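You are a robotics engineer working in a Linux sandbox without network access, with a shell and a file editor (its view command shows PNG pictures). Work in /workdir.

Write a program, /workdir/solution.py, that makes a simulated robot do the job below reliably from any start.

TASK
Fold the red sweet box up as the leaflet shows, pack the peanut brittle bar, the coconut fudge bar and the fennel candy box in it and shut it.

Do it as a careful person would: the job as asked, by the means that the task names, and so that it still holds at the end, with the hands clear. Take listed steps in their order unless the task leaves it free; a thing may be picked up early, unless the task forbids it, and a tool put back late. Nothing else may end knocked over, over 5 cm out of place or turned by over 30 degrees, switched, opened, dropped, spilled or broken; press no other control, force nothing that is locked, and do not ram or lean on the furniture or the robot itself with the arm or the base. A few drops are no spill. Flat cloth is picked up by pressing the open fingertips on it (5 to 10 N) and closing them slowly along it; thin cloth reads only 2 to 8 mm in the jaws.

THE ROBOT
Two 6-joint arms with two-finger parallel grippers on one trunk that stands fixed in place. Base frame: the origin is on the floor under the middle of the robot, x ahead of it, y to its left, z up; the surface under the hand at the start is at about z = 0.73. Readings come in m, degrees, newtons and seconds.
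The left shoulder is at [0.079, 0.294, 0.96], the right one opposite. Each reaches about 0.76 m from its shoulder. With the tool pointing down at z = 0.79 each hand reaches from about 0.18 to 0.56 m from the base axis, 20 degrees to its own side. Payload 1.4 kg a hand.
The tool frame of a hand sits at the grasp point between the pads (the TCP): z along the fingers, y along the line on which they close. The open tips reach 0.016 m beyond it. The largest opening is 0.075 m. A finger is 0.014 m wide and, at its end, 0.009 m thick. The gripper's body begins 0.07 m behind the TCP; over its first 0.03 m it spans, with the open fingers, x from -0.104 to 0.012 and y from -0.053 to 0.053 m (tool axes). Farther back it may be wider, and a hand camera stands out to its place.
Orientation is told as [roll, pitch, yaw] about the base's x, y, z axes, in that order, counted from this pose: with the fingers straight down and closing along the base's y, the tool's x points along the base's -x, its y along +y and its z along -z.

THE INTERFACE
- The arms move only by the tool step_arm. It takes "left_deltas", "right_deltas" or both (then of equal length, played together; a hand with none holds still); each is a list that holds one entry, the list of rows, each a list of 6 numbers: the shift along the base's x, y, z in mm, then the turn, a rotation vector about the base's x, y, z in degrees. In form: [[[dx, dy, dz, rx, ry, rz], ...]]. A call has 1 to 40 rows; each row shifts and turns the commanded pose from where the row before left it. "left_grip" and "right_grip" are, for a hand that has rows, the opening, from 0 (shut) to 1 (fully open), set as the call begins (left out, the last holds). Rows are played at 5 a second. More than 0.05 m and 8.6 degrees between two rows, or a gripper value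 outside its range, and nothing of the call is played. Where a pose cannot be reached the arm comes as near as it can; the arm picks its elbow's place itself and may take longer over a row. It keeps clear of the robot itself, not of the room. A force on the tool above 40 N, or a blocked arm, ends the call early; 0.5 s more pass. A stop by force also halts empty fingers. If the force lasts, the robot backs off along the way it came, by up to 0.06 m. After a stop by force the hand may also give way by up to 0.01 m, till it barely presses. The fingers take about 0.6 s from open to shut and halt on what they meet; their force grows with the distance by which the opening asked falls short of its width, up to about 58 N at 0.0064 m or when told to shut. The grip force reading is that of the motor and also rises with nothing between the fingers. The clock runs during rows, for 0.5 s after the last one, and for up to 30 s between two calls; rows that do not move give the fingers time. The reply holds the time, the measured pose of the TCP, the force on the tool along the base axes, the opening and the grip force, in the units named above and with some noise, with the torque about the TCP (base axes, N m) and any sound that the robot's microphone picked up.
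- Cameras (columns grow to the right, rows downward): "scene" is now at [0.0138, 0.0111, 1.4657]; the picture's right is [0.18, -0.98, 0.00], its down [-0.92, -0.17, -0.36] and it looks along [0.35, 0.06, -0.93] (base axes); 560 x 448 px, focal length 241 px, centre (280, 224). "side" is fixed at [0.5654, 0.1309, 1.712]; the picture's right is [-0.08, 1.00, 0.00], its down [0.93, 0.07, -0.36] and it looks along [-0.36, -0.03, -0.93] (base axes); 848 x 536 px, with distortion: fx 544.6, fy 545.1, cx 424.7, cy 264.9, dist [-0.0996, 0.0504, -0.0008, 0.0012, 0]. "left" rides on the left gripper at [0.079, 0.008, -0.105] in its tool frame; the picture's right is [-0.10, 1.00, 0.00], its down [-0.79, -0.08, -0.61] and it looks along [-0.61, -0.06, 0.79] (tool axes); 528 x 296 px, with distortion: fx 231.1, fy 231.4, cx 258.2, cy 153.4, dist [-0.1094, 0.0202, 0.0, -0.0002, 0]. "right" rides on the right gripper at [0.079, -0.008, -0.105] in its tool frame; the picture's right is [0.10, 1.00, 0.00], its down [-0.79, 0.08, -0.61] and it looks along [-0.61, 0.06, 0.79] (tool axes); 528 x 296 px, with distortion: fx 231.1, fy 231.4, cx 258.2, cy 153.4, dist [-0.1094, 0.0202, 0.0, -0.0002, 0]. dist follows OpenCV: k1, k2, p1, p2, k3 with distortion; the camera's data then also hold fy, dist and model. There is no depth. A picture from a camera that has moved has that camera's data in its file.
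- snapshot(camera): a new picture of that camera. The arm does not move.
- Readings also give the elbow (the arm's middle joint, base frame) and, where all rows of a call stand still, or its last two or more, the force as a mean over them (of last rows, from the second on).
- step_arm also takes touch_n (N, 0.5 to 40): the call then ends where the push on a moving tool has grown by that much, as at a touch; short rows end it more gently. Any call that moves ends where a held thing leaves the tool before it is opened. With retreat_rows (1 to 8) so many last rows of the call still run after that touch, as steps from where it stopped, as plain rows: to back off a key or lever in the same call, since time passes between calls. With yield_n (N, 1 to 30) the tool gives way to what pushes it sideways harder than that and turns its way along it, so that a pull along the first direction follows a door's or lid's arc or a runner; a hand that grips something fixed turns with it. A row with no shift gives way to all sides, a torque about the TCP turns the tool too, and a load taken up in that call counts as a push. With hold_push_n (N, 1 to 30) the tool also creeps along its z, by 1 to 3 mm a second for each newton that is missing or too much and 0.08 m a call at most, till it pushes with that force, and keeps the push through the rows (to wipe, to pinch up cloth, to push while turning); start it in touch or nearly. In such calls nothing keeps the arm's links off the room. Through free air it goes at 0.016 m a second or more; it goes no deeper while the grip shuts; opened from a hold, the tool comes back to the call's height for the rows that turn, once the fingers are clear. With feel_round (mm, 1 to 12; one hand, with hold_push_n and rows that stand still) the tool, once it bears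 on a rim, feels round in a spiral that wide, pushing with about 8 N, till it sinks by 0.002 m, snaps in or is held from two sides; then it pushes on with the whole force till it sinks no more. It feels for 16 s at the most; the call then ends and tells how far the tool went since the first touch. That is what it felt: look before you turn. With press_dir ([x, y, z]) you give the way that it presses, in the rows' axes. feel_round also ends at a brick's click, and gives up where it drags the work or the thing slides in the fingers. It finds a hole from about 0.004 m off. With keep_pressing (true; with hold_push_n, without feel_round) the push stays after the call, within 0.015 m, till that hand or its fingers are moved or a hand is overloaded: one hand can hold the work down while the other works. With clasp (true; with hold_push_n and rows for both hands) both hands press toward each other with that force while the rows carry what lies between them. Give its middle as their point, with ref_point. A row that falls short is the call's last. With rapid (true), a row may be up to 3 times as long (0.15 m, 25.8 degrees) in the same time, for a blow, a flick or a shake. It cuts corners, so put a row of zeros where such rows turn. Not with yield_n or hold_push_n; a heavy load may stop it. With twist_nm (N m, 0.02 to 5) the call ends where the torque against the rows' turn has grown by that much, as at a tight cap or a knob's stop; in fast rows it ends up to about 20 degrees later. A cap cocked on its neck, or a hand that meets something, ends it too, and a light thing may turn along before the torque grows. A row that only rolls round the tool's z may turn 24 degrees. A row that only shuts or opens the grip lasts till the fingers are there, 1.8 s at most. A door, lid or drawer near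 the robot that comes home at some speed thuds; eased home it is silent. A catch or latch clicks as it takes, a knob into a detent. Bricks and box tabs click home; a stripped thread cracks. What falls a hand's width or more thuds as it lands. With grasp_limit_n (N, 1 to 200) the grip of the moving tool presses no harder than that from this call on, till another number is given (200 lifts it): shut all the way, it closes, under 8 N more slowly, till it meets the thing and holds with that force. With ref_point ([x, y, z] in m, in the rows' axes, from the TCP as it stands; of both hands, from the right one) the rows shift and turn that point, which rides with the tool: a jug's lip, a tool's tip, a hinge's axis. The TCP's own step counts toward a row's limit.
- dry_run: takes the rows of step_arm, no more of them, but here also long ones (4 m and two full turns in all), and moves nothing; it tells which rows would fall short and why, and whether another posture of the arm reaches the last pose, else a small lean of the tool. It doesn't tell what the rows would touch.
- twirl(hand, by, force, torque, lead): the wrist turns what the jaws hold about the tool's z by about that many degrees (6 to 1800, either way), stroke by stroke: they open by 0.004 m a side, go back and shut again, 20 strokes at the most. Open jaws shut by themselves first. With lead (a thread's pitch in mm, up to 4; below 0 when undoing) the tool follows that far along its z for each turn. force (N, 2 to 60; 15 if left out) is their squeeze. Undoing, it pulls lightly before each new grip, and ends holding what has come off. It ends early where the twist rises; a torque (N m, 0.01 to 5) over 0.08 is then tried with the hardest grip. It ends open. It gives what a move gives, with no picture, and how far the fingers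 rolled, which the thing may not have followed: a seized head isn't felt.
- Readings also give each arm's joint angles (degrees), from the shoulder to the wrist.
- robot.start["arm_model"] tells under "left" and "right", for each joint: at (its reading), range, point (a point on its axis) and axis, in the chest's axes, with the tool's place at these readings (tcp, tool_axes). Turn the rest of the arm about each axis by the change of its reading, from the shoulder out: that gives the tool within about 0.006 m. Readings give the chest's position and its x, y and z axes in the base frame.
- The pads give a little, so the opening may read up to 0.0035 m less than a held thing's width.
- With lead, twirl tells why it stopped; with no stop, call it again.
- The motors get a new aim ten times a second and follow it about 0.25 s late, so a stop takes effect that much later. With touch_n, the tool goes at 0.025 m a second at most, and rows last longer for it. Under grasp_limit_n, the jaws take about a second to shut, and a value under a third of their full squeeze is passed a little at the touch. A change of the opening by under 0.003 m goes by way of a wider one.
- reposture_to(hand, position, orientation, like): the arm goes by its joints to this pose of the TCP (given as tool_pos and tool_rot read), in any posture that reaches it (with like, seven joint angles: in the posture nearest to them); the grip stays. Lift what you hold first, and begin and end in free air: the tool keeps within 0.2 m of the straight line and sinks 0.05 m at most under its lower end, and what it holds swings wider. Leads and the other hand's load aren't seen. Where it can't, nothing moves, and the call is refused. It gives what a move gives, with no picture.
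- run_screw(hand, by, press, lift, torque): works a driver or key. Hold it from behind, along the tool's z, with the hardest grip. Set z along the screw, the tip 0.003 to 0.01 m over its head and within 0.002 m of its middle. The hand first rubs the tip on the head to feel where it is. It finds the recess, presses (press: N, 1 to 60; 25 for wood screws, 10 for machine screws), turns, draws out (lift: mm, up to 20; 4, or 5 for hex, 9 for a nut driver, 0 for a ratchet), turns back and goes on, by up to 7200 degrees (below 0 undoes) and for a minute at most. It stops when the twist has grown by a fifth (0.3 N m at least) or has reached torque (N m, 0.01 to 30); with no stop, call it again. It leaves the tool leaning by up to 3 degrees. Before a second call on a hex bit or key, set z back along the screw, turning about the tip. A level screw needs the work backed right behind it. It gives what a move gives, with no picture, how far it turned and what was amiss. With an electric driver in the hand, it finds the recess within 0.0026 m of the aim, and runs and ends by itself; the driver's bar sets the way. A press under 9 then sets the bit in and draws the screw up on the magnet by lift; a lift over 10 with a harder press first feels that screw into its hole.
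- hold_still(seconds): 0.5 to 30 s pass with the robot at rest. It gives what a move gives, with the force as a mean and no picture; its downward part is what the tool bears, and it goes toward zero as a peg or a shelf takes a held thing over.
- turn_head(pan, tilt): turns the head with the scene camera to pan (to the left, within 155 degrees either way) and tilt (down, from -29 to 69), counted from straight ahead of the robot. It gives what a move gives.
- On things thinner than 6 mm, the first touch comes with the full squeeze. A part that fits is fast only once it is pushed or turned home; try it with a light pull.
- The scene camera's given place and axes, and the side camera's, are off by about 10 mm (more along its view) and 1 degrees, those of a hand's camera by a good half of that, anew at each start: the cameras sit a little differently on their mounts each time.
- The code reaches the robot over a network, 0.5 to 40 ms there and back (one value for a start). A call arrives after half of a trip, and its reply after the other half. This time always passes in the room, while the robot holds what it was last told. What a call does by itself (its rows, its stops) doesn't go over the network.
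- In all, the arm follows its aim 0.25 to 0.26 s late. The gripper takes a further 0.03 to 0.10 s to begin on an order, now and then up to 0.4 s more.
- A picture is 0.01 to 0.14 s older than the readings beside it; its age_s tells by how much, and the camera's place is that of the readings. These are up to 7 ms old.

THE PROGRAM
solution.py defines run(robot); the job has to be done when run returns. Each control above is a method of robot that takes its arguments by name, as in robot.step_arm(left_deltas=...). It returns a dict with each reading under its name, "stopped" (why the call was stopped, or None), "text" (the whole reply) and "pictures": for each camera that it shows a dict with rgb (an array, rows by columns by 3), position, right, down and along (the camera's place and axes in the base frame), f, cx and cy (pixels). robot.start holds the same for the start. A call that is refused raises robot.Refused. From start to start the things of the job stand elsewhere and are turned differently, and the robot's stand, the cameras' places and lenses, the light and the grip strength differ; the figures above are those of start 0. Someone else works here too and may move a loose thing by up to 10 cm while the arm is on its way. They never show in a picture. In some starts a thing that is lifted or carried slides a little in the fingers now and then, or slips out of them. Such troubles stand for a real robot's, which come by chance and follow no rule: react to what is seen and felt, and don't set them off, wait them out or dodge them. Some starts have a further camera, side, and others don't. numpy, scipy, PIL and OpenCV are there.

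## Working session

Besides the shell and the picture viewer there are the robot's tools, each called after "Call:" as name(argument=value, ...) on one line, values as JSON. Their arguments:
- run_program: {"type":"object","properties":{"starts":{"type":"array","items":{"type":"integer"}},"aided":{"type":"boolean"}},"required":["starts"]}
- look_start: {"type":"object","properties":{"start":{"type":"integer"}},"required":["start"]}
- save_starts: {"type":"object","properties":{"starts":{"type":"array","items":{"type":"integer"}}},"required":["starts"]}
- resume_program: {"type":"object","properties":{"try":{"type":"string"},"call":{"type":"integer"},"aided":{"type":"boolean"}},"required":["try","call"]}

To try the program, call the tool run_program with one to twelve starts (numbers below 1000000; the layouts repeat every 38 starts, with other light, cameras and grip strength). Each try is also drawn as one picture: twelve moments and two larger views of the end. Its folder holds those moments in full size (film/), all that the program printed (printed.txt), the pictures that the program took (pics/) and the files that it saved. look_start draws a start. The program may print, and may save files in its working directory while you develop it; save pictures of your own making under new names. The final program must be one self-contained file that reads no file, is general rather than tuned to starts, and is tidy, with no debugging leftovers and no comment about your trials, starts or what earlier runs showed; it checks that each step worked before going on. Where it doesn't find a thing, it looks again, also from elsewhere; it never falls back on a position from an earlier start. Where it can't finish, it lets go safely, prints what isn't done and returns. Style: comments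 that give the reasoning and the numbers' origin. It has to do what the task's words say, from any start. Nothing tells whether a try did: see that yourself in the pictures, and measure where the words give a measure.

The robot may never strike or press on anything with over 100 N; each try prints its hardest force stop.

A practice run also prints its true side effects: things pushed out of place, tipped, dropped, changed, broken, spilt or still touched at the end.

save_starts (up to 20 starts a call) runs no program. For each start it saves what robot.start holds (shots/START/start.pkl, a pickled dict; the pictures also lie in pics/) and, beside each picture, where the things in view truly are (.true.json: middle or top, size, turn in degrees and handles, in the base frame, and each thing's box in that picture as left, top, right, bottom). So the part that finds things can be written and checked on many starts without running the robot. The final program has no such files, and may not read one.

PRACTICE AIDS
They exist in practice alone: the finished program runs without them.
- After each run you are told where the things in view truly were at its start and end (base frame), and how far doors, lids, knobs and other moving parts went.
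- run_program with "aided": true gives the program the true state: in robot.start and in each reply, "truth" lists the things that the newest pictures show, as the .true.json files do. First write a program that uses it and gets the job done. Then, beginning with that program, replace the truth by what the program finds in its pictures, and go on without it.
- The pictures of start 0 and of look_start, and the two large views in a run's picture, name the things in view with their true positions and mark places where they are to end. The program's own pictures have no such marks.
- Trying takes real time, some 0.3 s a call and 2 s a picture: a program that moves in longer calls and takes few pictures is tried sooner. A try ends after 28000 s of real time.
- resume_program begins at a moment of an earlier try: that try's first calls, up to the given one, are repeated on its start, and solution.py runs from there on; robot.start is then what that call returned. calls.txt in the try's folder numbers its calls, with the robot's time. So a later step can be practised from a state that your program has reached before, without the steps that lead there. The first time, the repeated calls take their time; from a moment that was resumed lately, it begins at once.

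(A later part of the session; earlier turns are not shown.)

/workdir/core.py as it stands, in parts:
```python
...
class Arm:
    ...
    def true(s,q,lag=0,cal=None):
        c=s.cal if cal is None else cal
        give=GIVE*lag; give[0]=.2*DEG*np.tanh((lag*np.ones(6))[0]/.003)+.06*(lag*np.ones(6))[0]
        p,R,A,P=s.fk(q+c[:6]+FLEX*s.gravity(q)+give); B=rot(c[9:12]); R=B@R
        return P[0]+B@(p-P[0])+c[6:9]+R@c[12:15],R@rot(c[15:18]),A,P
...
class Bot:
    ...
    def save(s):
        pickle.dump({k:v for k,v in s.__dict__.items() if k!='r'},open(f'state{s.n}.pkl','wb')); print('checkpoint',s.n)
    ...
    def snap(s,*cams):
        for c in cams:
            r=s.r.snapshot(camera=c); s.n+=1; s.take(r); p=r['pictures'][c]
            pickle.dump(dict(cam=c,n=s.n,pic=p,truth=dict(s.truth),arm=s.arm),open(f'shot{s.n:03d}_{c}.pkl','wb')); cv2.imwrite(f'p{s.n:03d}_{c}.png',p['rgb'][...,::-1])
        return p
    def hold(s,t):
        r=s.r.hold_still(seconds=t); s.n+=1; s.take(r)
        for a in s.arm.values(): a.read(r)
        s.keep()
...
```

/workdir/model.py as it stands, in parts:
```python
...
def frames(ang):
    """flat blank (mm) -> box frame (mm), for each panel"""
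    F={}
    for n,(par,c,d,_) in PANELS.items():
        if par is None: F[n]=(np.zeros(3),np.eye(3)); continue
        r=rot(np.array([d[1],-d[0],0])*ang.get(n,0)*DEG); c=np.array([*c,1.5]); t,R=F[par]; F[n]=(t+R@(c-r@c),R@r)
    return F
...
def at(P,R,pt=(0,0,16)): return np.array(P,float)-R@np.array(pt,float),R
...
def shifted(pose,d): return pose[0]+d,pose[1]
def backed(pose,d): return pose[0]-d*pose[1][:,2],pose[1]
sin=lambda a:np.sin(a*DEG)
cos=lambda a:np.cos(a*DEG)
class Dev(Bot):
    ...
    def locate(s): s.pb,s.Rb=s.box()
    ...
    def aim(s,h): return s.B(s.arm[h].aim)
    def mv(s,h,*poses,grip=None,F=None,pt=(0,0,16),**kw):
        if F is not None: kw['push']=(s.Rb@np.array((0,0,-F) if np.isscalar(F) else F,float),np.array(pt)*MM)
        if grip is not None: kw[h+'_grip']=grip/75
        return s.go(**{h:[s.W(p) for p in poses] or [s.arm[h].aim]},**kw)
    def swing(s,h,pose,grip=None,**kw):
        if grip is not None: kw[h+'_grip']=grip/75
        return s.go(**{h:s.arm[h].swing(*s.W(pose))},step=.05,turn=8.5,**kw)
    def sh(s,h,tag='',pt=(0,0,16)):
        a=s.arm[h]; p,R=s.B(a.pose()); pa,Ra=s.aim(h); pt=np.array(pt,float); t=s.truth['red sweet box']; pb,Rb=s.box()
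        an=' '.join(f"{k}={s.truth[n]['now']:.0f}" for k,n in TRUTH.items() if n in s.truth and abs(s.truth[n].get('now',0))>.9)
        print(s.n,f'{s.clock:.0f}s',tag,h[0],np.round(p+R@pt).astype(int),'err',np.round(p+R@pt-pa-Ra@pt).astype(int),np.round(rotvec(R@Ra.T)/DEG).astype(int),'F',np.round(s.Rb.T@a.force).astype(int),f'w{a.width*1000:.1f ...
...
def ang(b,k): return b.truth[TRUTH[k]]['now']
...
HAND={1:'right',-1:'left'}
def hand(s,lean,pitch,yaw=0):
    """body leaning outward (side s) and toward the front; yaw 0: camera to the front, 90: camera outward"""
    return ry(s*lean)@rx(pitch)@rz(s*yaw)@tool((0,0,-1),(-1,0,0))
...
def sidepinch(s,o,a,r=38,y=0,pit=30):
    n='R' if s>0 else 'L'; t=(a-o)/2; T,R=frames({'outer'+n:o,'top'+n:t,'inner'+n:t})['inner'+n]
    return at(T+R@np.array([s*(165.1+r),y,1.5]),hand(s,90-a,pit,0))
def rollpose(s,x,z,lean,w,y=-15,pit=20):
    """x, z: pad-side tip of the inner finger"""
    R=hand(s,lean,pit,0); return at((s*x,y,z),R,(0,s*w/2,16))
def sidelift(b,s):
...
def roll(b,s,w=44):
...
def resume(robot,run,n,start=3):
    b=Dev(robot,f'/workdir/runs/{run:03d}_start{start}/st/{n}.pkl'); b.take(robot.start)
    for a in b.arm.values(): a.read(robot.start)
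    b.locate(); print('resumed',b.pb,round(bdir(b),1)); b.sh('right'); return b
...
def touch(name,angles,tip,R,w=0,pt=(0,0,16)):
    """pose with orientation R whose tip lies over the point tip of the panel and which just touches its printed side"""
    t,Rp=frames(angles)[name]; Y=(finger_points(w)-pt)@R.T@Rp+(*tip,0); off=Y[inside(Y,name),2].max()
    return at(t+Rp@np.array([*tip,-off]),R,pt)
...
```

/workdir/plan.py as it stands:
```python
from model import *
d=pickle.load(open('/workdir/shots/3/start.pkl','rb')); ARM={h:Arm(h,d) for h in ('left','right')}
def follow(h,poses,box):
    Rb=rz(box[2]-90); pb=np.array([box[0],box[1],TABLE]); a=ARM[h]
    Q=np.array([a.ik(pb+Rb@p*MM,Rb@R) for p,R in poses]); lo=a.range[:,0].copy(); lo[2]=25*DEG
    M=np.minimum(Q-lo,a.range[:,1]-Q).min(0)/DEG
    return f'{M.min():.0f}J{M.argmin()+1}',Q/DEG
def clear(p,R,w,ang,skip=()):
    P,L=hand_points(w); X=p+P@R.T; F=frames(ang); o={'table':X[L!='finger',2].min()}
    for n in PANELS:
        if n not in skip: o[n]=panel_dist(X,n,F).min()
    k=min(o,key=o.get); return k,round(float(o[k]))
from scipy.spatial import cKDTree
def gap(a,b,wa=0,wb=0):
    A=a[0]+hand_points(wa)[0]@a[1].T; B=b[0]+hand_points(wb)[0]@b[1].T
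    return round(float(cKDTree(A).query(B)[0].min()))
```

Call:
resume_program(try="runs/057_start3", call=106, aided=true)

```text
start 3: the program ran to its end; ended at 268 s after 29 calls; force stops 0; side effects: sweet box is still touched; sweet box right front ear is still touched; sweet box right back ear is still touched; picture: runs/058_start3/film.png
truly, at the start (base frame, m): red sweet box middle [0.414, -0.085, 0.731], turned -94.0 degrees; peanut brittle bar middle [0.222, 0.152, 0.738], turned 72.0 degrees; red sweet box inside top [0.418, -0.085, 0.733], turned -94.0 degrees; coconut fudge bar middle [0.377, 0.342, 0.738], turned -89.0 degrees; fennel candy box middle [0.375, 0.215, 0.739], turned -135.0 degrees; red sweet box front wall middle [0.323, -0.079, 0.731], turned to 0.0 degrees (shut 90.0, open 0.0); red sweet box right front ear middle [0.316, -0.195, 0.731], turned to -0.0 degrees (shut 90.0, open 0.0); red sweet box left front ear middle [0.332, 0.037, 0.731], turned to -0.0 degrees (shut 90.0, open 0.0); red sweet box right outer wall middle [0.405, -0.211, 0.731], turned to -0.0 degrees (shut 90.0, open 0.0); red sweet box left outer wall middle [0.422, 0.041, 0.731], turned to -0.0 degrees (shut 90.0, open 0.0); red sweet box right wall top middle [0.403, -0.246, 0.731], turned to 0.0 degrees (shut 90.0, open 0.0); red sweet box back wall middle [0.505, -0.091, 0.731], turned to -0.0 degrees (shut 90.0, open 0.0); red sweet box left wall top middle [0.425, 0.077, 0.731], turned to 0.0 degrees (shut 90.0, open 0.0); red sweet box right inner wall middle [0.4, -0.282, 0.731], turned to 0.0 degrees (shut 90.0, open 0.0); red sweet box right back ear middle [0.496, -0.207, 0.731], turned to 0.0 degrees (shut 90.0, open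 0.0); red sweet box left back ear middle [0.512, 0.025, 0.731], turned to 0.0 degrees (shut 90.0, open 0.0)
truly, at the end (base frame, m): red sweet box middle [0.406, -0.112, 0.731], turned -91.0 degrees; peanut brittle bar middle [0.222, 0.152, 0.738], turned 72.0 degrees; red sweet box inside top [0.41, -0.113, 0.733], turned -91.0 degrees; coconut fudge bar middle [0.377, 0.342, 0.738], turned -89.0 degrees; fennel candy box middle [0.375, 0.215, 0.739], turned -135.0 degrees; red sweet box right outer wall middle [0.402, -0.238, 0.732], turned to 0.2 degrees (shut 90.0, open 0.0); red sweet box right back ear middle [0.464, -0.227, 0.765], turned to 28.6 degrees (shut 90.0, open 0.0); red sweet box right front ear middle [0.353, -0.221, 0.766], turned to 40.6 degrees (shut 90.0, open 0.0); red sweet box left inner wall middle [0.411, 0.085, 0.732], turned to 0.2 degrees (shut 90.0, open 0.0); red sweet box left wall top middle [0.41, 0.049, 0.732], turned to 0.1 degrees (shut 90.0, open 0.0); red sweet box right wall top middle [0.402, -0.274, 0.732], turned to 0.9 degrees (shut 90.0, open 0.0); red sweet box left outer wall middle [0.409, 0.014, 0.732], turned to 0.0 degrees (shut 90.0, open 0.0); red sweet box back wall middle [0.478, -0.114, 0.761], turned to 65.0 degrees (shut 90.0, open 0.0); red sweet box left back ear middle [0.456, -0.027, 0.771], turned to 97.0 degrees (shut 90.0, open 0.0); red sweet box front wall middle [0.339, -0.111, 0.763], turned to 75.7 degrees (shut 90.0, open 0.0); red sweet box right inner wall middle [0.401, -0.309, 0.732], turned to -0.0 degrees (shut 90.0, open 0.0)
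truly, parts that move: red sweet box front wall turns from 90 (shut) to 0 (open) degrees: 0 at the start, 0 to 87.2 on the way, 75.7 at the end; red sweet box right front ear turns from 90 (shut) to 0 (open) degrees: -0 at the start, -1 to 172 on the way, 40.6 at the end; red sweet box left front ear turns from 90 (shut) to 0 (open) degrees: -0 at the start, -1 to 168.7 on the way, 98.9 at the end; red sweet box right outer wall turns from 90 (shut) to 0 (open) degrees: -0 at the start, -0 to 1.9 on the way, 0.2 at the end; red sweet box left outer wall turns from 90 (shut) to 0 (open) degrees: -0 at the start, -0.1 to 0.1 on the way, 0 at the end; red sweet box right wall top turns from 90 (shut) to 0 (open) degrees: 0 at the start, 0 to 1.2 on the way, 0.9 at the end; red sweet box back wall turns from 90 (shut) to 0 (open) degrees: -0 at the start, -0 to 82.2 on the way, 65 at the end; red sweet box left wall top turns from 90 (shut) to 0 (open) degrees: 0 at the start, 0 to 0.2 on the way, 0.1 at the end
fearL=-1 bearL=-1 | box [3 0 1] -0.7 0
114 229s at l [-129  -96    6] err [ 0  1 -1] [0 0 0] F [-2 -2  1] w0.0/46 front=74 back=66 fearR=43 bearR=29 topR=1 wingR=-1 fearL=-1 bearL=-1 | box [0 0 1] -0.0 0
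115 230s ear 15 l [-138  -60   18] err [1 4 1] [0 0 0] F [-1 -5  1] w0.0/46 front=78 back=66 fearR=38 bearR=29 topR=1 wingR=-1 fearL=23 bearL=-1 | box [0 0 1] -0.2 0
116 231s ear 50 l [-128  -31   25] err [1 5 0] [1 0 0] F [-3 -3  0] w0.0/46 front=80 back=66 fearR=36 bearR=29 topR=1 wingR=-1 fearL=55 bearL=-1 | box [0 0 1] -0.2 0
117 232s ear 85 l [-103  -22   29] err [ 2 -3  0] [-1  0  0] F [-1  0  1] w0.0/46 front=78 back=66 fearR=38 bearR=29 topR=1 wingR=-1 fearL=86 bearL=-1 | box [0 0 1] -0.2 0
118 234s ear 125 l [-66 -24  30] err [ 3 -2  1] [0 0 0] F [-4 -3  2] w0.0/46 front=77 back=66 fearR=40 bearR=29 topR=1 wingR=-1 fearL=131 bearL=-1 | box [0 0 1] -0.2 0
119 235s ear 160 l [-50 -43  23] err [ 0 -6 -1] [-1  0  0] F [-3 -4  2] w0.0/46 front=76 back=66 fearR=40 bearR=29 topR=1 wingR=-1 fearL=168 bearL=-1 | box [0 0 1] -0.2 0
123 244s free l [-178  -25   59] err [-1  0  1] [0 0 0] F [ 3  5 -3] w0.0/46 front=76 back=66 fearR=41 bearR=29 topR=1 wingR=-1 fearL=99 bearL=-1 | box [0 0 1] -0.0 0
NOTE 125 {'the left forearm leant on something, up to 11 N': ''}
125 250s at l [-125   94   52] err [ 6  0 49] [ 0 -2 -1] F [ -5 -16  12] w0.0/46 front=76 back=66 fearR=40 bearR=29 wingR=-1 fearL=99 bearL=-1 | box [0 0 1] 0.0 0
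NOTE 126 {'the left forearm leant on something, up to 12 N': ''}
126 251s ear 15 l [-134   67   26] err [ 5  1 10] [ 1 -2 -1] F [-1  3 -1] w0.0/46 front=76 back=74 fearR=41 bearR=13 wingR=-1 fearL=99 bearL=15 | box [0 0 1] 0.0 0
127 253s ear 50 l [-129   37   24] err [ 1 -2 -4] [-1  0  0] F [ 0  3 -1] w0.0/46 front=76 back=74 fearR=41 bearR=15 wingR=-1 fearL=99 bearL=48 | box [-1  0  1] 0.0 0
128 254s ear 85 l [-103   24   35] err [2 0 0] [0 0 0] F [ 1  4 -3] w0.0/46 front=76 back=70 fearR=41 bearR=21 wingR=-1 fearL=99 bearL=86 | box [-1  0  1] 0.0 0
129 256s ear 125 l [-69  31  39] err [2 5 5] [ 1 -1  0] F [-5 -3  0] w0.0/46 front=76 back=68 fearR=41 bearR=24 wingR=-1 fearL=99 bearL=131 | box [-1  0  1] 0.0 0
130 257s ear 160 l [-49  51  30] err [-1  6  5] [1 0 1] F [-6 -5  2] w0.0/46 front=76 back=66 fearR=41 bearR=27 wingR=-1 fearL=99 bearL=166 | box [-1  0  1] 0.0 0
134 268s free l [-176   29   63] err [0 1 1] [0 0 0] F [ 2  3 -3] w0.0/46 front=76 back=65 fearR=41 bearR=29 wingR=-1 fearL=99 bearL=97 | box [-1  0  1] -0.2 0
checkpoint 134
```

```bash
cd /workdir; ls runs/058_start3/film; python3 - <<'E'
import json,glob
for s in range(38):
    for f in glob.glob(f'shots/{s}/pics/*.true.json'):
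        t=[t for t in json.load(open(f))['things'] if t['name']=='leaflet']
        if t: print(s,{k:v for k,v in t[0].items() if k not in('name','box')}); break
E
```

```text
00_161s.png
01_170s.png
02_180s.png
03_180s.png
04_193s.png
05_206s.png
06_218s.png
07_230s.png
08_242s.png
09_242s.png
10_256s.png
11_268s.png
0 {'centre': [0.583, 0.267, 0.863], 'size': [0.42, 0.193, 0.265], 'yaw': -88.0, 'tilt': 0, 'foot_top_z': [0.73, 0.995]}
4 {'centre': [0.653, 0.242, 0.863], 'size': [0.42, 0.193, 0.265], 'yaw': -88.0, 'tilt': 0, 'foot_top_z': [0.73, 0.995]}
8 {'centre': [0.632, 0.225, 0.863], 'size': [0.42, 0.193, 0.265], 'yaw': -93.0, 'tilt': 0, 'foot_top_z': [0.73, 0.995]}
16 {'centre': [0.451, 0.634, 0.863], 'size': [0.42, 0.193, 0.265], 'yaw': -47.0, 'tilt': 0, 'foot_top_z': [0.73, 0.995]}
17 {'centre': [0.594, 0.259, 0.863], 'size': [0.42, 0.193, 0.265], 'yaw': -91.0, 'tilt': 0, 'foot_top_z': [0.73, 0.995]}
18 {'centre': [0.57, 0.258, 0.863], 'size': [0.42, 0.193, 0.265], 'yaw': -96.0, 'tilt': 0, 'foot_top_z': [0.73, 0.995]}
19 {'centre': [0.631, 0.262, 0.863], 'size': [0.42, 0.193, 0.265], 'yaw': -95.0, 'tilt': 0, 'foot_top_z': [0.73, 0.995]}
20 {'centre': [0.639, 0.305, 0.863], 'size': [0.42, 0.193, 0.265], 'yaw': -90.0, 'tilt': 0, 'foot_top_z': [0.73, 0.995]}
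22 {'centre': [0.475, 0.637, 0.863], 'size': [0.42, 0.193, 0.265], 'yaw': -44.0, 'tilt': 0, 'foot_top_z': [0.73, 0.995]}
25 {'centre': [0.689, 0.255, 0.863], 'size': [0.42, 0.193, 0.265], 'yaw': -90.0, 'tilt': 0, 'foot_top_z': [0.73, 0.995]}
```

View /workdir/runs/058_start3/film.png

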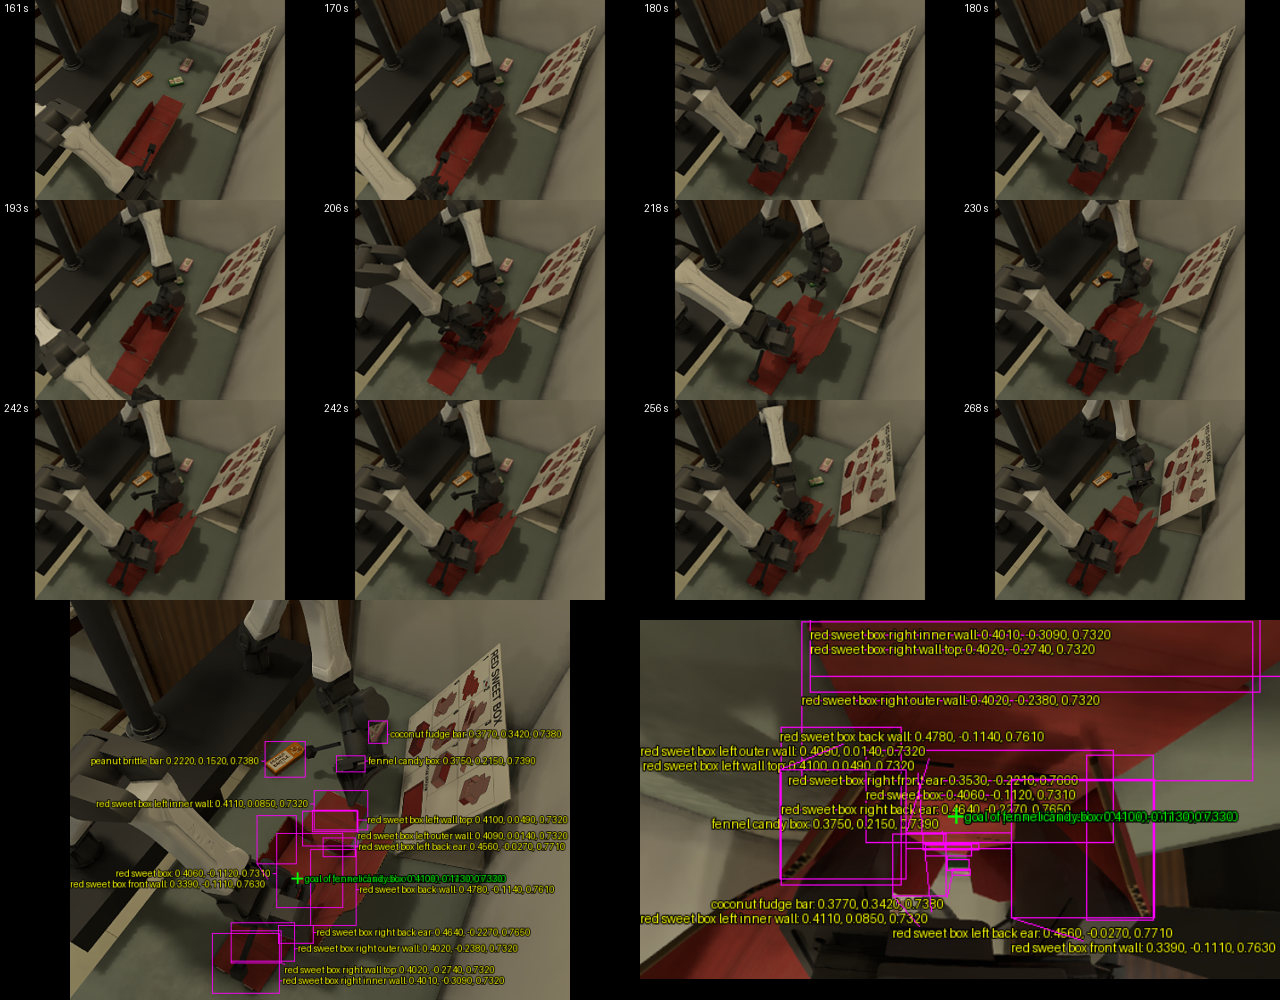

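```bash
cd /workdir
cat > solution.py <<'E'
import sys; sys.path.insert(0,'/workdir')
from model import *
@guard
def run(robot):
    b=resume(robot,57,106)
    b.mv('right',shifted(b.aim('right'),(30,0,30)))
    sidelift(b,1); b.save()
    roll(b,1); b.save(); b.snap('side')
E
```

```text
(no output)
```

Call:
resume_program(try="runs/057_start3", call=106, aided=true)

```text
start 3: the program ran to its end; ended at 271 s after 33 calls; force stops 0; side effects: sweet box is still touched; sweet box right inner is still touched; picture: runs/059_start3/film.png
truly, at the start (base frame, m): red sweet box middle [0.414, -0.085, 0.731], turned -94.0 degrees; peanut brittle bar middle [0.222, 0.152, 0.738], turned 72.0 degrees; red sweet box inside top [0.418, -0.085, 0.733], turned -94.0 degrees; coconut fudge bar middle [0.377, 0.342, 0.738], turned -89.0 degrees; fennel candy box middle [0.375, 0.215, 0.739], turned -135.0 degrees; red sweet box front wall middle [0.323, -0.079, 0.731], turned to 0.0 degrees (shut 90.0, open 0.0); red sweet box right front ear middle [0.316, -0.195, 0.731], turned to -0.0 degrees (shut 90.0, open 0.0); red sweet box left front ear middle [0.332, 0.037, 0.731], turned to -0.0 degrees (shut 90.0, open 0.0); red sweet box right outer wall middle [0.405, -0.211, 0.731], turned to -0.0 degrees (shut 90.0, open 0.0); red sweet box left outer wall middle [0.422, 0.041, 0.731], turned to -0.0 degrees (shut 90.0, open 0.0); red sweet box right wall top middle [0.403, -0.246, 0.731], turned to 0.0 degrees (shut 90.0, open 0.0); red sweet box back wall middle [0.505, -0.091, 0.731], turned to -0.0 degrees (shut 90.0, open 0.0); red sweet box left wall top middle [0.425, 0.077, 0.731], turned to 0.0 degrees (shut 90.0, open 0.0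); red sweet box right inner wall middle [0.4, -0.282, 0.731], turned to 0.0 degrees (shut 90.0, open 0.0); red sweet box right back ear middle [0.496, -0.207, 0.731], turned to 0.0 degrees (shut 90.0, open 0.0); red sweet box left back ear middle [0.512, 0.025, 0.731], turned to 0.0 degrees (shut 90.0, open 0.0)
truly, at the end (base frame, m): red sweet box middle [0.408, -0.112, 0.731], turned -91.0 degrees; peanut brittle bar middle [0.222, 0.152, 0.738], turned 72.0 degrees; red sweet box inside top [0.412, -0.112, 0.733], turned -91.0 degrees; coconut fudge bar middle [0.377, 0.342, 0.738], turned -89.0 degrees; fennel candy box middle [0.375, 0.215, 0.739], turned -135.0 degrees; red sweet box right inner wall middle [0.407, -0.198, 0.812], turned to 82.5 degrees (shut 90.0, open 0.0); red sweet box left outer wall middle [0.411, 0.014, 0.732], turned to 0.3 degrees (shut 90.0, open 0.0); red sweet box right wall top middle [0.406, -0.227, 0.796], turned to 3.4 degrees (shut 90.0, open 0.0); red sweet box right front ear middle [0.362, -0.201, 0.77], turned to 90.1 degrees (shut 90.0, open 0.0); red sweet box left back ear middle [0.483, 0.003, 0.759], turned to -1.0 degrees (shut 90.0, open 0.0); red sweet box left front ear middle [0.34, 0.006, 0.761], turned to -0.9 degrees (shut 90.0, open 0.0); red sweet box left wall top middle [0.411, 0.05, 0.732], turned to 0.6 degrees (shut 90.0, open 0.0); red sweet box right outer wall middle [0.406, -0.215, 0.762], turned to 71.1 degrees (shut 90.0, open 0.0); red sweet box right back ear middle [0.456, -0.203, 0.771], turned to 89.5 degrees (shut 90.0, open 0.0); red sweet box front wall middle [0.338, -0.11, 0.762], turned to 69.8 degrees (shut 90.0, open 0.0); red sweet box back wall middle [0.482, -0.113, 0.761],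 turned to 64.1 degrees (shut 90.0, open 0.0)
truly, parts that move: red sweet box front wall turns from 90 (shut) to 0 (open) degrees: 0 at the start, 0 to 72.2 on the way, 69.8 at the end; red sweet box right front ear turns from 90 (shut) to 0 (open) degrees: -0 at the start, -0 to 133.6 on the way, 90.1 at the end; red sweet box left front ear turns from 90 (shut) to 0 (open) degrees: -0 at the start, -1 to -0 on the way, -0.9 at the end; red sweet box right outer wall turns from 90 (shut) to 0 (open) degrees: -0 at the start, -0.1 to 96.3 on the way, 71.1 at the end; red sweet box left outer wall turns from 90 (shut) to 0 (open) degrees: -0 at the start, -0 to 0.3 on the way, 0.3 at the end; red sweet box right wall top turns from 90 (shut) to 0 (open) degrees: 0 at the start, -1.2 to 14.5 on the way, 3.4 at the end; red sweet box back wall turns from 90 (shut) to 0 (open) degrees: -0 at the start, -0 to 64.1 on the way, 64.1 at the end; red sweet box left wall top turns from 90 (shut) to 0 (open) degrees: 0 at the start, 0 to 0.6 on the way, 0.6 at the end

119 231s free r [171  -7  69] err [0 0 3] [ 0 -2  1] F [-1  2 -2] w74.7/0 front=71 back=63 fearR=99 bearR=99 innerR=22 wingR=-1 fearL=-1 bearL=-1 | box [0 0 1] -0.5 0
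121 236s in r [202  -2  32] err [-1 -2  1] [ 0 -1  1] F [ 1 -1  3] w50.4/0 front=71 back=63 fearR=99 bearR=99 innerR=22 wingR=-1 fearL=-1 bearL=-1 | box [0 0 1] 0.0 0
123 239s shut r [194   0  33] err [1 0 1] [ 0 -1  0] F [ 0 -4  2] w1.7/59 front=71 back=63 fearR=99 bearR=99 outerR=2 topR=7 innerR=37 wingR=-1 fearL=-1 bearL=-1 | box [1 0 1] 0.2 0
124 242s side 0 108 r [151   1  45] err [1 1 0] [ 0 -1  0] F [ 2 -3  3] w1.7/60 front=71 back=63 fearR=99 bearR=99 outerR=2 topR=12 innerR=95 wingR=-1 fearL=-1 bearL=-1 | box [1 0 1] -0.2 0
125 245s side 90 115 r [ 76   1 110] err [1 1 1] [ 0 -1  0] F [4 0 2] w1.7/60 front=71 back=63 fearR=99 bearR=99 outerR=91 innerR=26 wingR=-1 fearL=-1 bearL=-1 | box [1 0 1] -0.2 0
127 253s side 50 100 r [128   1 102] err [-2  1  4] [ 0 -1  0] F [-2  3 -1] w1.7/60 front=71 back=63 fearR=99 bearR=99 outerR=56 innerR=45 wingR=-1 fearL=-1 bearL=-1 | box [1 0 1] -0.1 0
130 256s free r [183 -22 140] err [0 1 5] [ 0 -1  1] F [-1  3  0] w23.6/0 front=71 back=63 fearR=99 bearR=99 outerR=50 innerR=45 wingR=-1 fearL=-1 bearL=-1 | box [1 0 1] -0.1 0
checkpoint 130
132 260s at r [162 -15  84] err [-1  0  2] [ 0 -1  1] F [ 3  4 -1] w43.9/0 front=71 back=63 fearR=99 bearR=99 outerR=50 innerR=46 wingR=-1 fearL=-1 bearL=-1 | box [0 0 1] 0.0 0
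133 262s 150 r [ 83 -15  80] err [-3  0  2] [ 0 -1  1] F [1 1 2] w43.9/0 front=71 back=63 fearR=99 bearR=99 outerR=90 topR=4 innerR=60 wingR=-1 fearL=-1 bearL=-1 | box [0 0 1] -0.1 0
134 263s 190 r [ 77 -16  57] err [-4 -1  1] [ 0 -1  1] F [ 2 -2  3] w43.8/0 front=71 back=63 fearR=99 bearR=99 outerR=93 topR=10 innerR=98 wingR=-1 fearL=-1 bearL=-1 | box [0 0 1] -0.1 0
135 265s down r [ 65 -13  56] err [-9  2 24] [0 1 2] F [ 4 -5 21] w43.6/0 front=71 back=64 fearR=111 bearR=104 outerR=96 topR=14 innerR=95 wingR=-1 fearL=-1 bearL=-1 | box [0 0 1] -0.1 0
136 266s 12 r [ 75 -12  57] err [-15   3  25] [0 3 0] F [ 2 -4 16] w31.9/60 front=70 back=64 fearR=96 bearR=95 outerR=92 topR=-1 innerR=119 wingR=-1 fearL=-1 bearL=-1 | box [0 0 1] -0.1 0
137 268s shut r [ 79 -12  56] err [-11   3  24] [1 3 0] F [ 3 -7 20] w28.0/60 front=70 back=64 fearR=90 bearR=90 outerR=90 topR=7 innerR=117 wingR=-1 fearL=-1 bearL=-1 | box [0 0 1] -0.1 0
STOPPED 139 stopped in row 5 (right hand): the held thing left the tool; the commanded pose is now the measured one
ABORT
```

```bash
cd /workdir
cat >> model.py <<'E'
def sideup(b,s):
    h=HAND[s]
    def go(o0,a0,o1,a1,F):
        b.mv(h,*[sidepinch(s,o0+(o1-o0)*t,a0+(a1-a0)*t,40) for t in np.linspace(0,1,11)[1:]],F=F,turn=6,step=.012); b.sh(h,f'side {o1} {a1}')
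    go(0,45,92,108,(-s*1,0,0)); b.hold(8); go(92,108,56,76,0)
    b.mv(h,grip=24,wait=1); b.mv(h,backed(b.aim(h),45)); b.mv(h,shifted(b.aim(h),(s*40,0,0))); b.sh(h,'free'); b.locate()
def roll(b,s,w=44,y=-10):
    h=HAND[s]; n='R' if s>0 else 'L'; o=ang(b,'outer'+n); i=ang(b,'inner'+n); TP=(0,s*w/2,16)
    P=lambda o,t,i,l,r=42:touch('inner'+n,{'outer'+n:o,'top'+n:t,'inner'+n:i},(s*(165.1+r),y),hand(s,l,15,0),w,TP)
    def go(K0,K1,F,tag):
        K0,K1=np.array(K0,float),np.array(K1,float); a=K1[:3].sum(); b.mv(h,*[P(*(K0+(K1-K0)*t)) for t in np.linspace(0,1,5)[1:]],F=F*np.array([-s*sin(a),0,cos(a)]),step=.012); b.sh(h,tag,TP)
    K=[(o,0,i,40),(92,3,35,35),(93,20,45,30),(92,50,48,22),(91,72,50,10)]
    p=P(*K[0]); b.swing(h,shifted(p,(s*25,0,30)),grip=w); b.mv(h,shifted(p,(s*12,0,0)),p,step=.015); b.sh(h,'at',TP)
    for K0,K1,F in zip(K,K[1:],(2,3.5,4,4)): go(K0,K1,F,f'roll {K1}')
    b.mv(h,rollpose(s,96-w,32,0,w,y,15),F=(s*2,0,-3),step=.008); b.sh(h,'down',TP); b.snap('side')
    b.mv(h,rollpose(s,84,32,0,12,y,15),grip=12,F=0,step=.004,grasp_limit_n=200); b.sh(h,'12'); b.mv(h,grip=0,wait=3); b.sh(h,'shut')
    b.mv(h,grip=30,wait=3); b.sh(h,'open'); b.mv(h,shifted(b.aim(h),(0,-15,65)),step=.015); b.sh(h,'free'); b.locate()
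E
cat > solution.py <<'E'
import sys; sys.path.insert(0,'/workdir')
from model import *
@guard
def run(robot):
    b=resume(robot,59,123)
    sideup(b,1); b.save()
    roll(b,1); b.save(); b.snap('side')
E
python3 -c "
from plan import *
s=1;w=44;n='R';TP=(0,22,16)
for o,t,i,l in [(56,0,20,40),(92,3,35,35),(93,20,45,30),(92,50,48,22),(91,72,50,10)]:
    A={'outerR':o,'topR':t,'innerR':i}; p=touch('innerR',A,(207,-10),hand(1,l,15,0),w,TP); print(p[0]+p[1]@TP,p[0]+p[1]@(0,-22,16),clear(*p,w,{**A,'front':80,'back':70,'fearR':90,'bearR':90},skip=('innerR',)),gap(p,at((-75,3,3),hand(-1,35,0,90)),w,60))
"
```

```text
[153.55 -10.    99.2 ] [187.26 -10.    70.91] ('topR', 40) 187
[ 67.59 -10.   108.76] [103.63 -10.    83.52] ('topR', 14) 101
[ 49.53 -10.    91.18] [ 87.64 -10.    69.18] ('topR', -1) 89
[ 39.87 -10.    89.11] [ 80.67 -10.    72.62] ('topR', -1) 81
[ 29.4  -10.    78.18] [ 72.73 -10.    70.54] ('topR', 3) 59
```

Call:
resume_program(try="runs/059_start3", call=123, aided=true)

```text
start 3: the program ran to its end; ended at 277 s after 19 calls; force stops 0; side effects: sweet box is still touched; sweet box right inner is still touched; picture: runs/060_start3/film.png
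truly, at the start (base frame, m): red sweet box middle [0.414, -0.085, 0.731], turned -94.0 degrees; peanut brittle bar middle [0.222, 0.152, 0.738], turned 72.0 degrees; red sweet box inside top [0.418, -0.085, 0.733], turned -94.0 degrees; coconut fudge bar middle [0.377, 0.342, 0.738], turned -89.0 degrees; fennel candy box middle [0.375, 0.215, 0.739], turned -135.0 degrees; red sweet box front wall middle [0.323, -0.079, 0.731], turned to 0.0 degrees (shut 90.0, open 0.0); red sweet box right front ear middle [0.316, -0.195, 0.731], turned to -0.0 degrees (shut 90.0, open 0.0); red sweet box left front ear middle [0.332, 0.037, 0.731], turned to -0.0 degrees (shut 90.0, open 0.0); red sweet box right outer wall middle [0.405, -0.211, 0.731], turned to -0.0 degrees (shut 90.0, open 0.0); red sweet box left outer wall middle [0.422, 0.041, 0.731], turned to -0.0 degrees (shut 90.0, open 0.0); red sweet box right wall top middle [0.403, -0.246, 0.731], turned to 0.0 degrees (shut 90.0, open 0.0); red sweet box back wall middle [0.505, -0.091, 0.731], turned to -0.0 degrees (shut 90.0, open 0.0); red sweet box left wall top middle [0.425, 0.077, 0.731], turned to 0.0 degrees (shut 90.0, open 0.0); red sweet box right inner wall middle [0.4, -0.282, 0.731], turned to 0.0 degrees (shut 90.0, open 0.0); red sweet box right back ear middle [0.496, -0.207, 0.731], turned to 0.0 degrees (shut 90.0, open 0.0); red sweet box left back ear middle [0.512, 0.025, 0.731], turned to 0.0 degrees (shut 90.0, open 0.0)
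truly, at the end (base frame, m): red sweet box middle [0.407, -0.112, 0.731], turned -91.0 degrees; peanut brittle bar middle [0.222, 0.152, 0.738], turned 72.0 degrees; red sweet box inside top [0.411, -0.112, 0.733], turned -91.0 degrees; coconut fudge bar middle [0.377, 0.342, 0.738], turned -89.0 degrees; fennel candy box middle [0.375, 0.215, 0.739], turned -135.0 degrees; red sweet box right inner wall middle [0.405, -0.198, 0.815], turned to 76.0 degrees (shut 90.0, open 0.0); red sweet box left outer wall middle [0.409, 0.014, 0.732], turned to 0.7 degrees (shut 90.0, open 0.0); red sweet box right wall top middle [0.404, -0.225, 0.797], turned to 2.7 degrees (shut 90.0, open 0.0); red sweet box left back ear middle [0.483, 0.003, 0.759], turned to -1.1 degrees (shut 90.0, open 0.0); red sweet box right front ear middle [0.359, -0.201, 0.77], turned to 89.3 degrees (shut 90.0, open 0.0); red sweet box left wall top middle [0.41, 0.05, 0.732], turned to 0.1 degrees (shut 90.0, open 0.0); red sweet box left front ear middle [0.338, 0.006, 0.76], turned to -0.9 degrees (shut 90.0, open 0.0); red sweet box right outer wall middle [0.404, -0.215, 0.763], turned to 72.5 degrees (shut 90.0, open 0.0); red sweet box right back ear middle [0.454, -0.203, 0.771], turned to 89.1 degrees (shut 90.0, open 0.0); red sweet box back wall middle [0.48, -0.113, 0.761], turned to 63.4 degrees (shut 90.0, open 0.0); red sweet box front wall middle [0.336, -0.11, 0.761], turned to 68.4 degrees (shut 90.0, open 0.0)
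truly, parts that move: red sweet box front wall turns from 90 (shut) to 0 (open) degrees: 0 at the start, 0 to 72.4 on the way, 68.4 at the end; red sweet box right front ear turns from 90 (shut) to 0 (open) degrees: -0 at the start, -0 to 135 on the way, 89.3 at the end; red sweet box left front ear turns from 90 (shut) to 0 (open) degrees: -0 at the start, -1 to -0 on the way, -0.9 at the end; red sweet box right outer wall turns from 90 (shut) to 0 (open) degrees: -0 at the start, -0.1 to 98.2 on the way, 72.5 at the end; red sweet box left outer wall turns from 90 (shut) to 0 (open) degrees: -0 at the start, -0 to 1.1 on the way, 0.7 at the end; red sweet box right wall top turns from 90 (shut) to 0 (open) degrees: 0 at the start, -4.5 to 14.8 on the way, 2.7 at the end; red sweet box back wall turns from 90 (shut) to 0 (open) degrees: -0 at the start, -0 to 63.4 on the way, 63.4 at the end; red sweet box left wall top turns from 90 (shut) to 0 (open) degrees: 0 at the start, 0 to 0.2 on the way, 0.1 at the end
 244s side 92 108 r [ 80   1 113] err [3 1 2] [ 0 -2  0] F [ 5 -3 -1] w1.7/60 front=71 back=63 fearR=99 bearR=99 outerR=89 innerR=20 wingR=-1 fearL=-1 bearL=-1 outerL=1 | box [0 0 2] -0.2 0
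126 256s side 56 76 r [141   1 103] err [-1  1  3] [ 0 -1  1] F [-2  1  0] w1.7/60 front=71 back=63 fearR=99 bearR=99 outerR=57 innerR=20 wingR=-1 fearL=-1 bearL=-1 | box [0 0 2] -0.1 0
129 259s free r [194 -23 140] err [ 2 -1  2] [ 0 -1  1] F [-2 -5 -2] w23.9/0 front=71 back=63 fearR=99 bearR=99 outerR=50 innerR=21 wingR=-1 fearL=-1 bearL=-1 | box [0 0 1] -0.1 0
checkpoint 129
131 262s at r [162 -12  94] err [-1 -2  2] [ 0 -1  1] F [ 4  4 -2] w43.8/0 front=71 back=63 fearR=99 bearR=99 outerR=50 innerR=21 wingR=-1 fearL=-1 bearL=-1 | box [1 0 1] 0.0 0
132 265s roll (92, 3, 35, 35) r [ 68 -13 109] err [ 0 -3  0] [ 0 -1  1] F [ 2  2 -1] w43.8/0 front=71 back=63 fearR=100 bearR=99 outerR=93 topR=4 innerR=31 wingR=-1 fearL=-1 bearL=-1 | box [1 0 1] -0.1 0
133 266s roll (93, 20, 45, 30) r [ 48 -13  92] err [-1 -3  1] [ 0 -1  1] F [ 2 -2  5] w43.7/0 front=71 back=63 fearR=114 bearR=106 outerR=97 topR=11 innerR=46 wingR=-1 fearL=-1 bearL=-1 | box [1 0 1] -0.1 0
134 268s roll (92, 50, 48, 22) r [ 45 -13  86] err [ 6 -3 -3] [ 0 -2  0] F [ 1 -1  1] w43.7/0 front=70 back=63 fearR=120 bearR=109 outerR=98 topR=13 innerR=52 wingR=-1 fearL=-1 bearL=-1 | box [1 0 1] -0.1 0
135 269s roll (91, 72, 50, 10) r [ 43 -14  73] err [13 -4 -5] [-1 -4  0] F [ 2 -4  3] w44.1/0 front=70 back=63 fearR=120 bearR=109 outerR=98 topR=14 innerR=70 wingR=-1 fearL=-1 bearL=-1 | box [1 0 1] -0.1 0
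136 271s down r [ 46 -14  59] err [-6 -4 27] [0 2 2] F [ 2 -5 23] w44.1/0 front=70 back=63 fearR=113 bearR=105 outerR=97 topR=15 innerR=92 wingR=-1 fearL=-1 bearL=-1 | box [1 0 1] -0.1 0
138 273s 12 r [ 76 -12  59] err [-14  -2  27] [-1  4  0] F [ 1 -3 15] w30.3/60 front=68 back=63 fearR=97 bearR=96 outerR=93 topR=-4 innerR=119 wingR=-1 fearL=-1 bearL=-1 | box [1 0 1] -0.1 0
139 274s shut r [ 79 -13  58] err [-11  -3  26] [-1  3  0] F [ 1 -5 20] w25.1/60 front=68 back=63 fearR=90 bearR=90 outerR=90 topR=3 innerR=119 wingR=-1 bearL=-1 | box [1 1 1] -0.1 0
140 276s open r [78 -9 55] err [-12   1  23] [0 3 1] F [ 0 -5 17] w32.2/10 front=68 back=63 fearR=90 bearR=90 outerR=90 topR=9 innerR=114 wingR=-1 bearL=-1 | box [1 1 1] 0.1 0
141 277s free r [ 88 -24 101] err [-2  1  4] [0 0 1] F [ 0  1 -2] w30.1/0 front=68 back=63 fearR=89 bearR=89 outerR=72 topR=3 innerR=76 wingR=-1 bearL=-1 | box [1 1 1] -0.1 0
checkpoint 141
```

```bash
cd /workdir
cat >> model.py <<'E'
def deep(s,o,t,x=161,y=-5,pit=15):
    n='R' if s>0 else 'L'; T,R=frames({'outer'+n:o,'top'+n:t})['top'+n]
    return at(T+R@np.array([s*x,y,1.5]),hand(s,90-o-t,pit,0))
def topfold(b,s,o=53):
    h=HAND[s]
    def go(K0,K1,F):
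        K0,K1=np.array(K0,float),np.array(K1,float); n=int(max(abs(K1-K0).max()/8,abs(K1.sum()-K0.sum())/6))+2
        b.mv(h,*[deep(s,*(K0+(K1-K0)*t)) for t in np.linspace(0,1,n)[1:]],F=F,turn=6,step=.012); b.sh(h,f'top {K1}')
    b.mv(h,grip=26,wait=1); b.mv(h,deep(s,o,10,185),deep(s,o,8),step=.01); b.sh(h,'deep'); b.mv(h,deep(s,o,3),grip=0,wait=3); b.sh(h,'shut')
    go((o,3),(15,92),2); b.hold(6); b.sh(h); go((15,92),(92,20),(-s,0,0)); b.hold(6); go((92,20),(55,42),0)
    b.mv(h,grip=34,wait=1); b.mv(h,shifted(backed(b.aim(h),80),(-s*8,0,0))); b.mv(h,shifted(b.aim(h),(s*50,0,0))); b.sh(h,'free'); b.locate()
def roll(b,s,w=44,y=-10):
    h=HAND[s]; n='R' if s>0 else 'L'; o,t,i=[ang(b,k+n) for k in ('outer','top','inner')]; TP=(0,s*w/2,16)
    P=lambda o,t,i,l,r=42:touch('inner'+n,{'outer'+n:o,'top'+n:t,'inner'+n:i},(s*(165.1+r),y),hand(s,l,15,0),w,TP)
    def go(K0,K1,F,tag):
        K0,K1=np.array(K0,float),np.array(K1,float); a=K1[:3].sum(); b.mv(h,*[P(*(K0+(K1-K0)*t)) for t in np.linspace(0,1,5)[1:]],F=F*np.array([-s*sin(a),0,cos(a)]),step=.012); b.sh(h,tag,TP)
    K=[(o,t,i,20),(91,55,25,15),(91,75,35,10),(91,85,48,0)]
    p=P(*K[0]); b.swing(h,shifted(p,(s*25,0,30)),grip=w); b.mv(h,shifted(p,(s*12,0,0)),p,step=.015); b.sh(h,'at',TP)
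    for K0,K1,F in zip(K,K[1:],(2,3,3.5)): go(K0,K1,F,f'roll {K1}')
    b.mv(h,rollpose(s,97-w,30,0,w,y,15),F=(s*2,0,-2),step=.008); b.sh(h,'down',TP); b.snap('side')
    b.mv(h,rollpose(s,84,30,0,12,y,15),grip=12,F=0,step=.004,grasp_limit_n=200); b.sh(h,'12'); b.mv(h,grip=0,wait=3); b.sh(h,'shut')
    b.mv(h,grip=30,wait=3); b.sh(h,'open'); b.mv(h,shifted(b.aim(h),(0,-15,65)),step=.015); b.sh(h,'free'); b.locate()
E
cat > solution.py <<'E'
import sys; sys.path.insert(0,'/workdir')
from model import *
@guard
def run(robot):
    b=resume(robot,60,126)
    topfold(b,1); b.save()
    roll(b,1); b.save(); b.snap('side')
E
python3 -c "
from plan import *
s=1;w=44;n='R';TP=(0,22,16); B={'front':80,'back':70,'fearR':90,'bearR':90}; H=at((-75,3,3),hand(-1,35,0,90))
for o,t,i,l in [(50,45,15,20),(91,55,25,15),(91,75,35,10),(91,85,48,0)]:
    A={'outerR':o,'topR':t,'innerR':i}; p=touch('innerR',A,(207,-10),hand(1,l,15,0),w,TP); print(p[0]+p[1]@TP,p[0]+p[1]@(0,-22,16),clear(*p,w,{**A,**B},skip=('innerR',)),gap(p,H,w,60))
for o,t in ((53,3),(15,92),(92,20),(55,42)):
    p=deep(1,o,t); print(clear(*p,3,{'outerR':o,'topR':t,**B},skip=('innerR','topR','outerR')),gap(p,H,3,60),follow('right',[p],(.406,-.11,0))[0])
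"
```

```text
[128.98 -10.   100.65] [170.33 -10.    85.6 ] ('topR', 40) 162
[ 45.62 -10.    79.85] [ 88.12 -10.    68.47] ('topR', -1) 80
[ 37.31 -10.    76.92] [ 80.65 -10.    69.28] ('topR', 0) 66
[ 27.85 -10.    66.22] [ 71.85 -10.    66.22] ('topR', 3) 39
('fearR', 33) 175 53J5
('fearR', 16) 104 57J3
('fearR', 8) 43 49J4
('fearR', 28) 106 58J3
```

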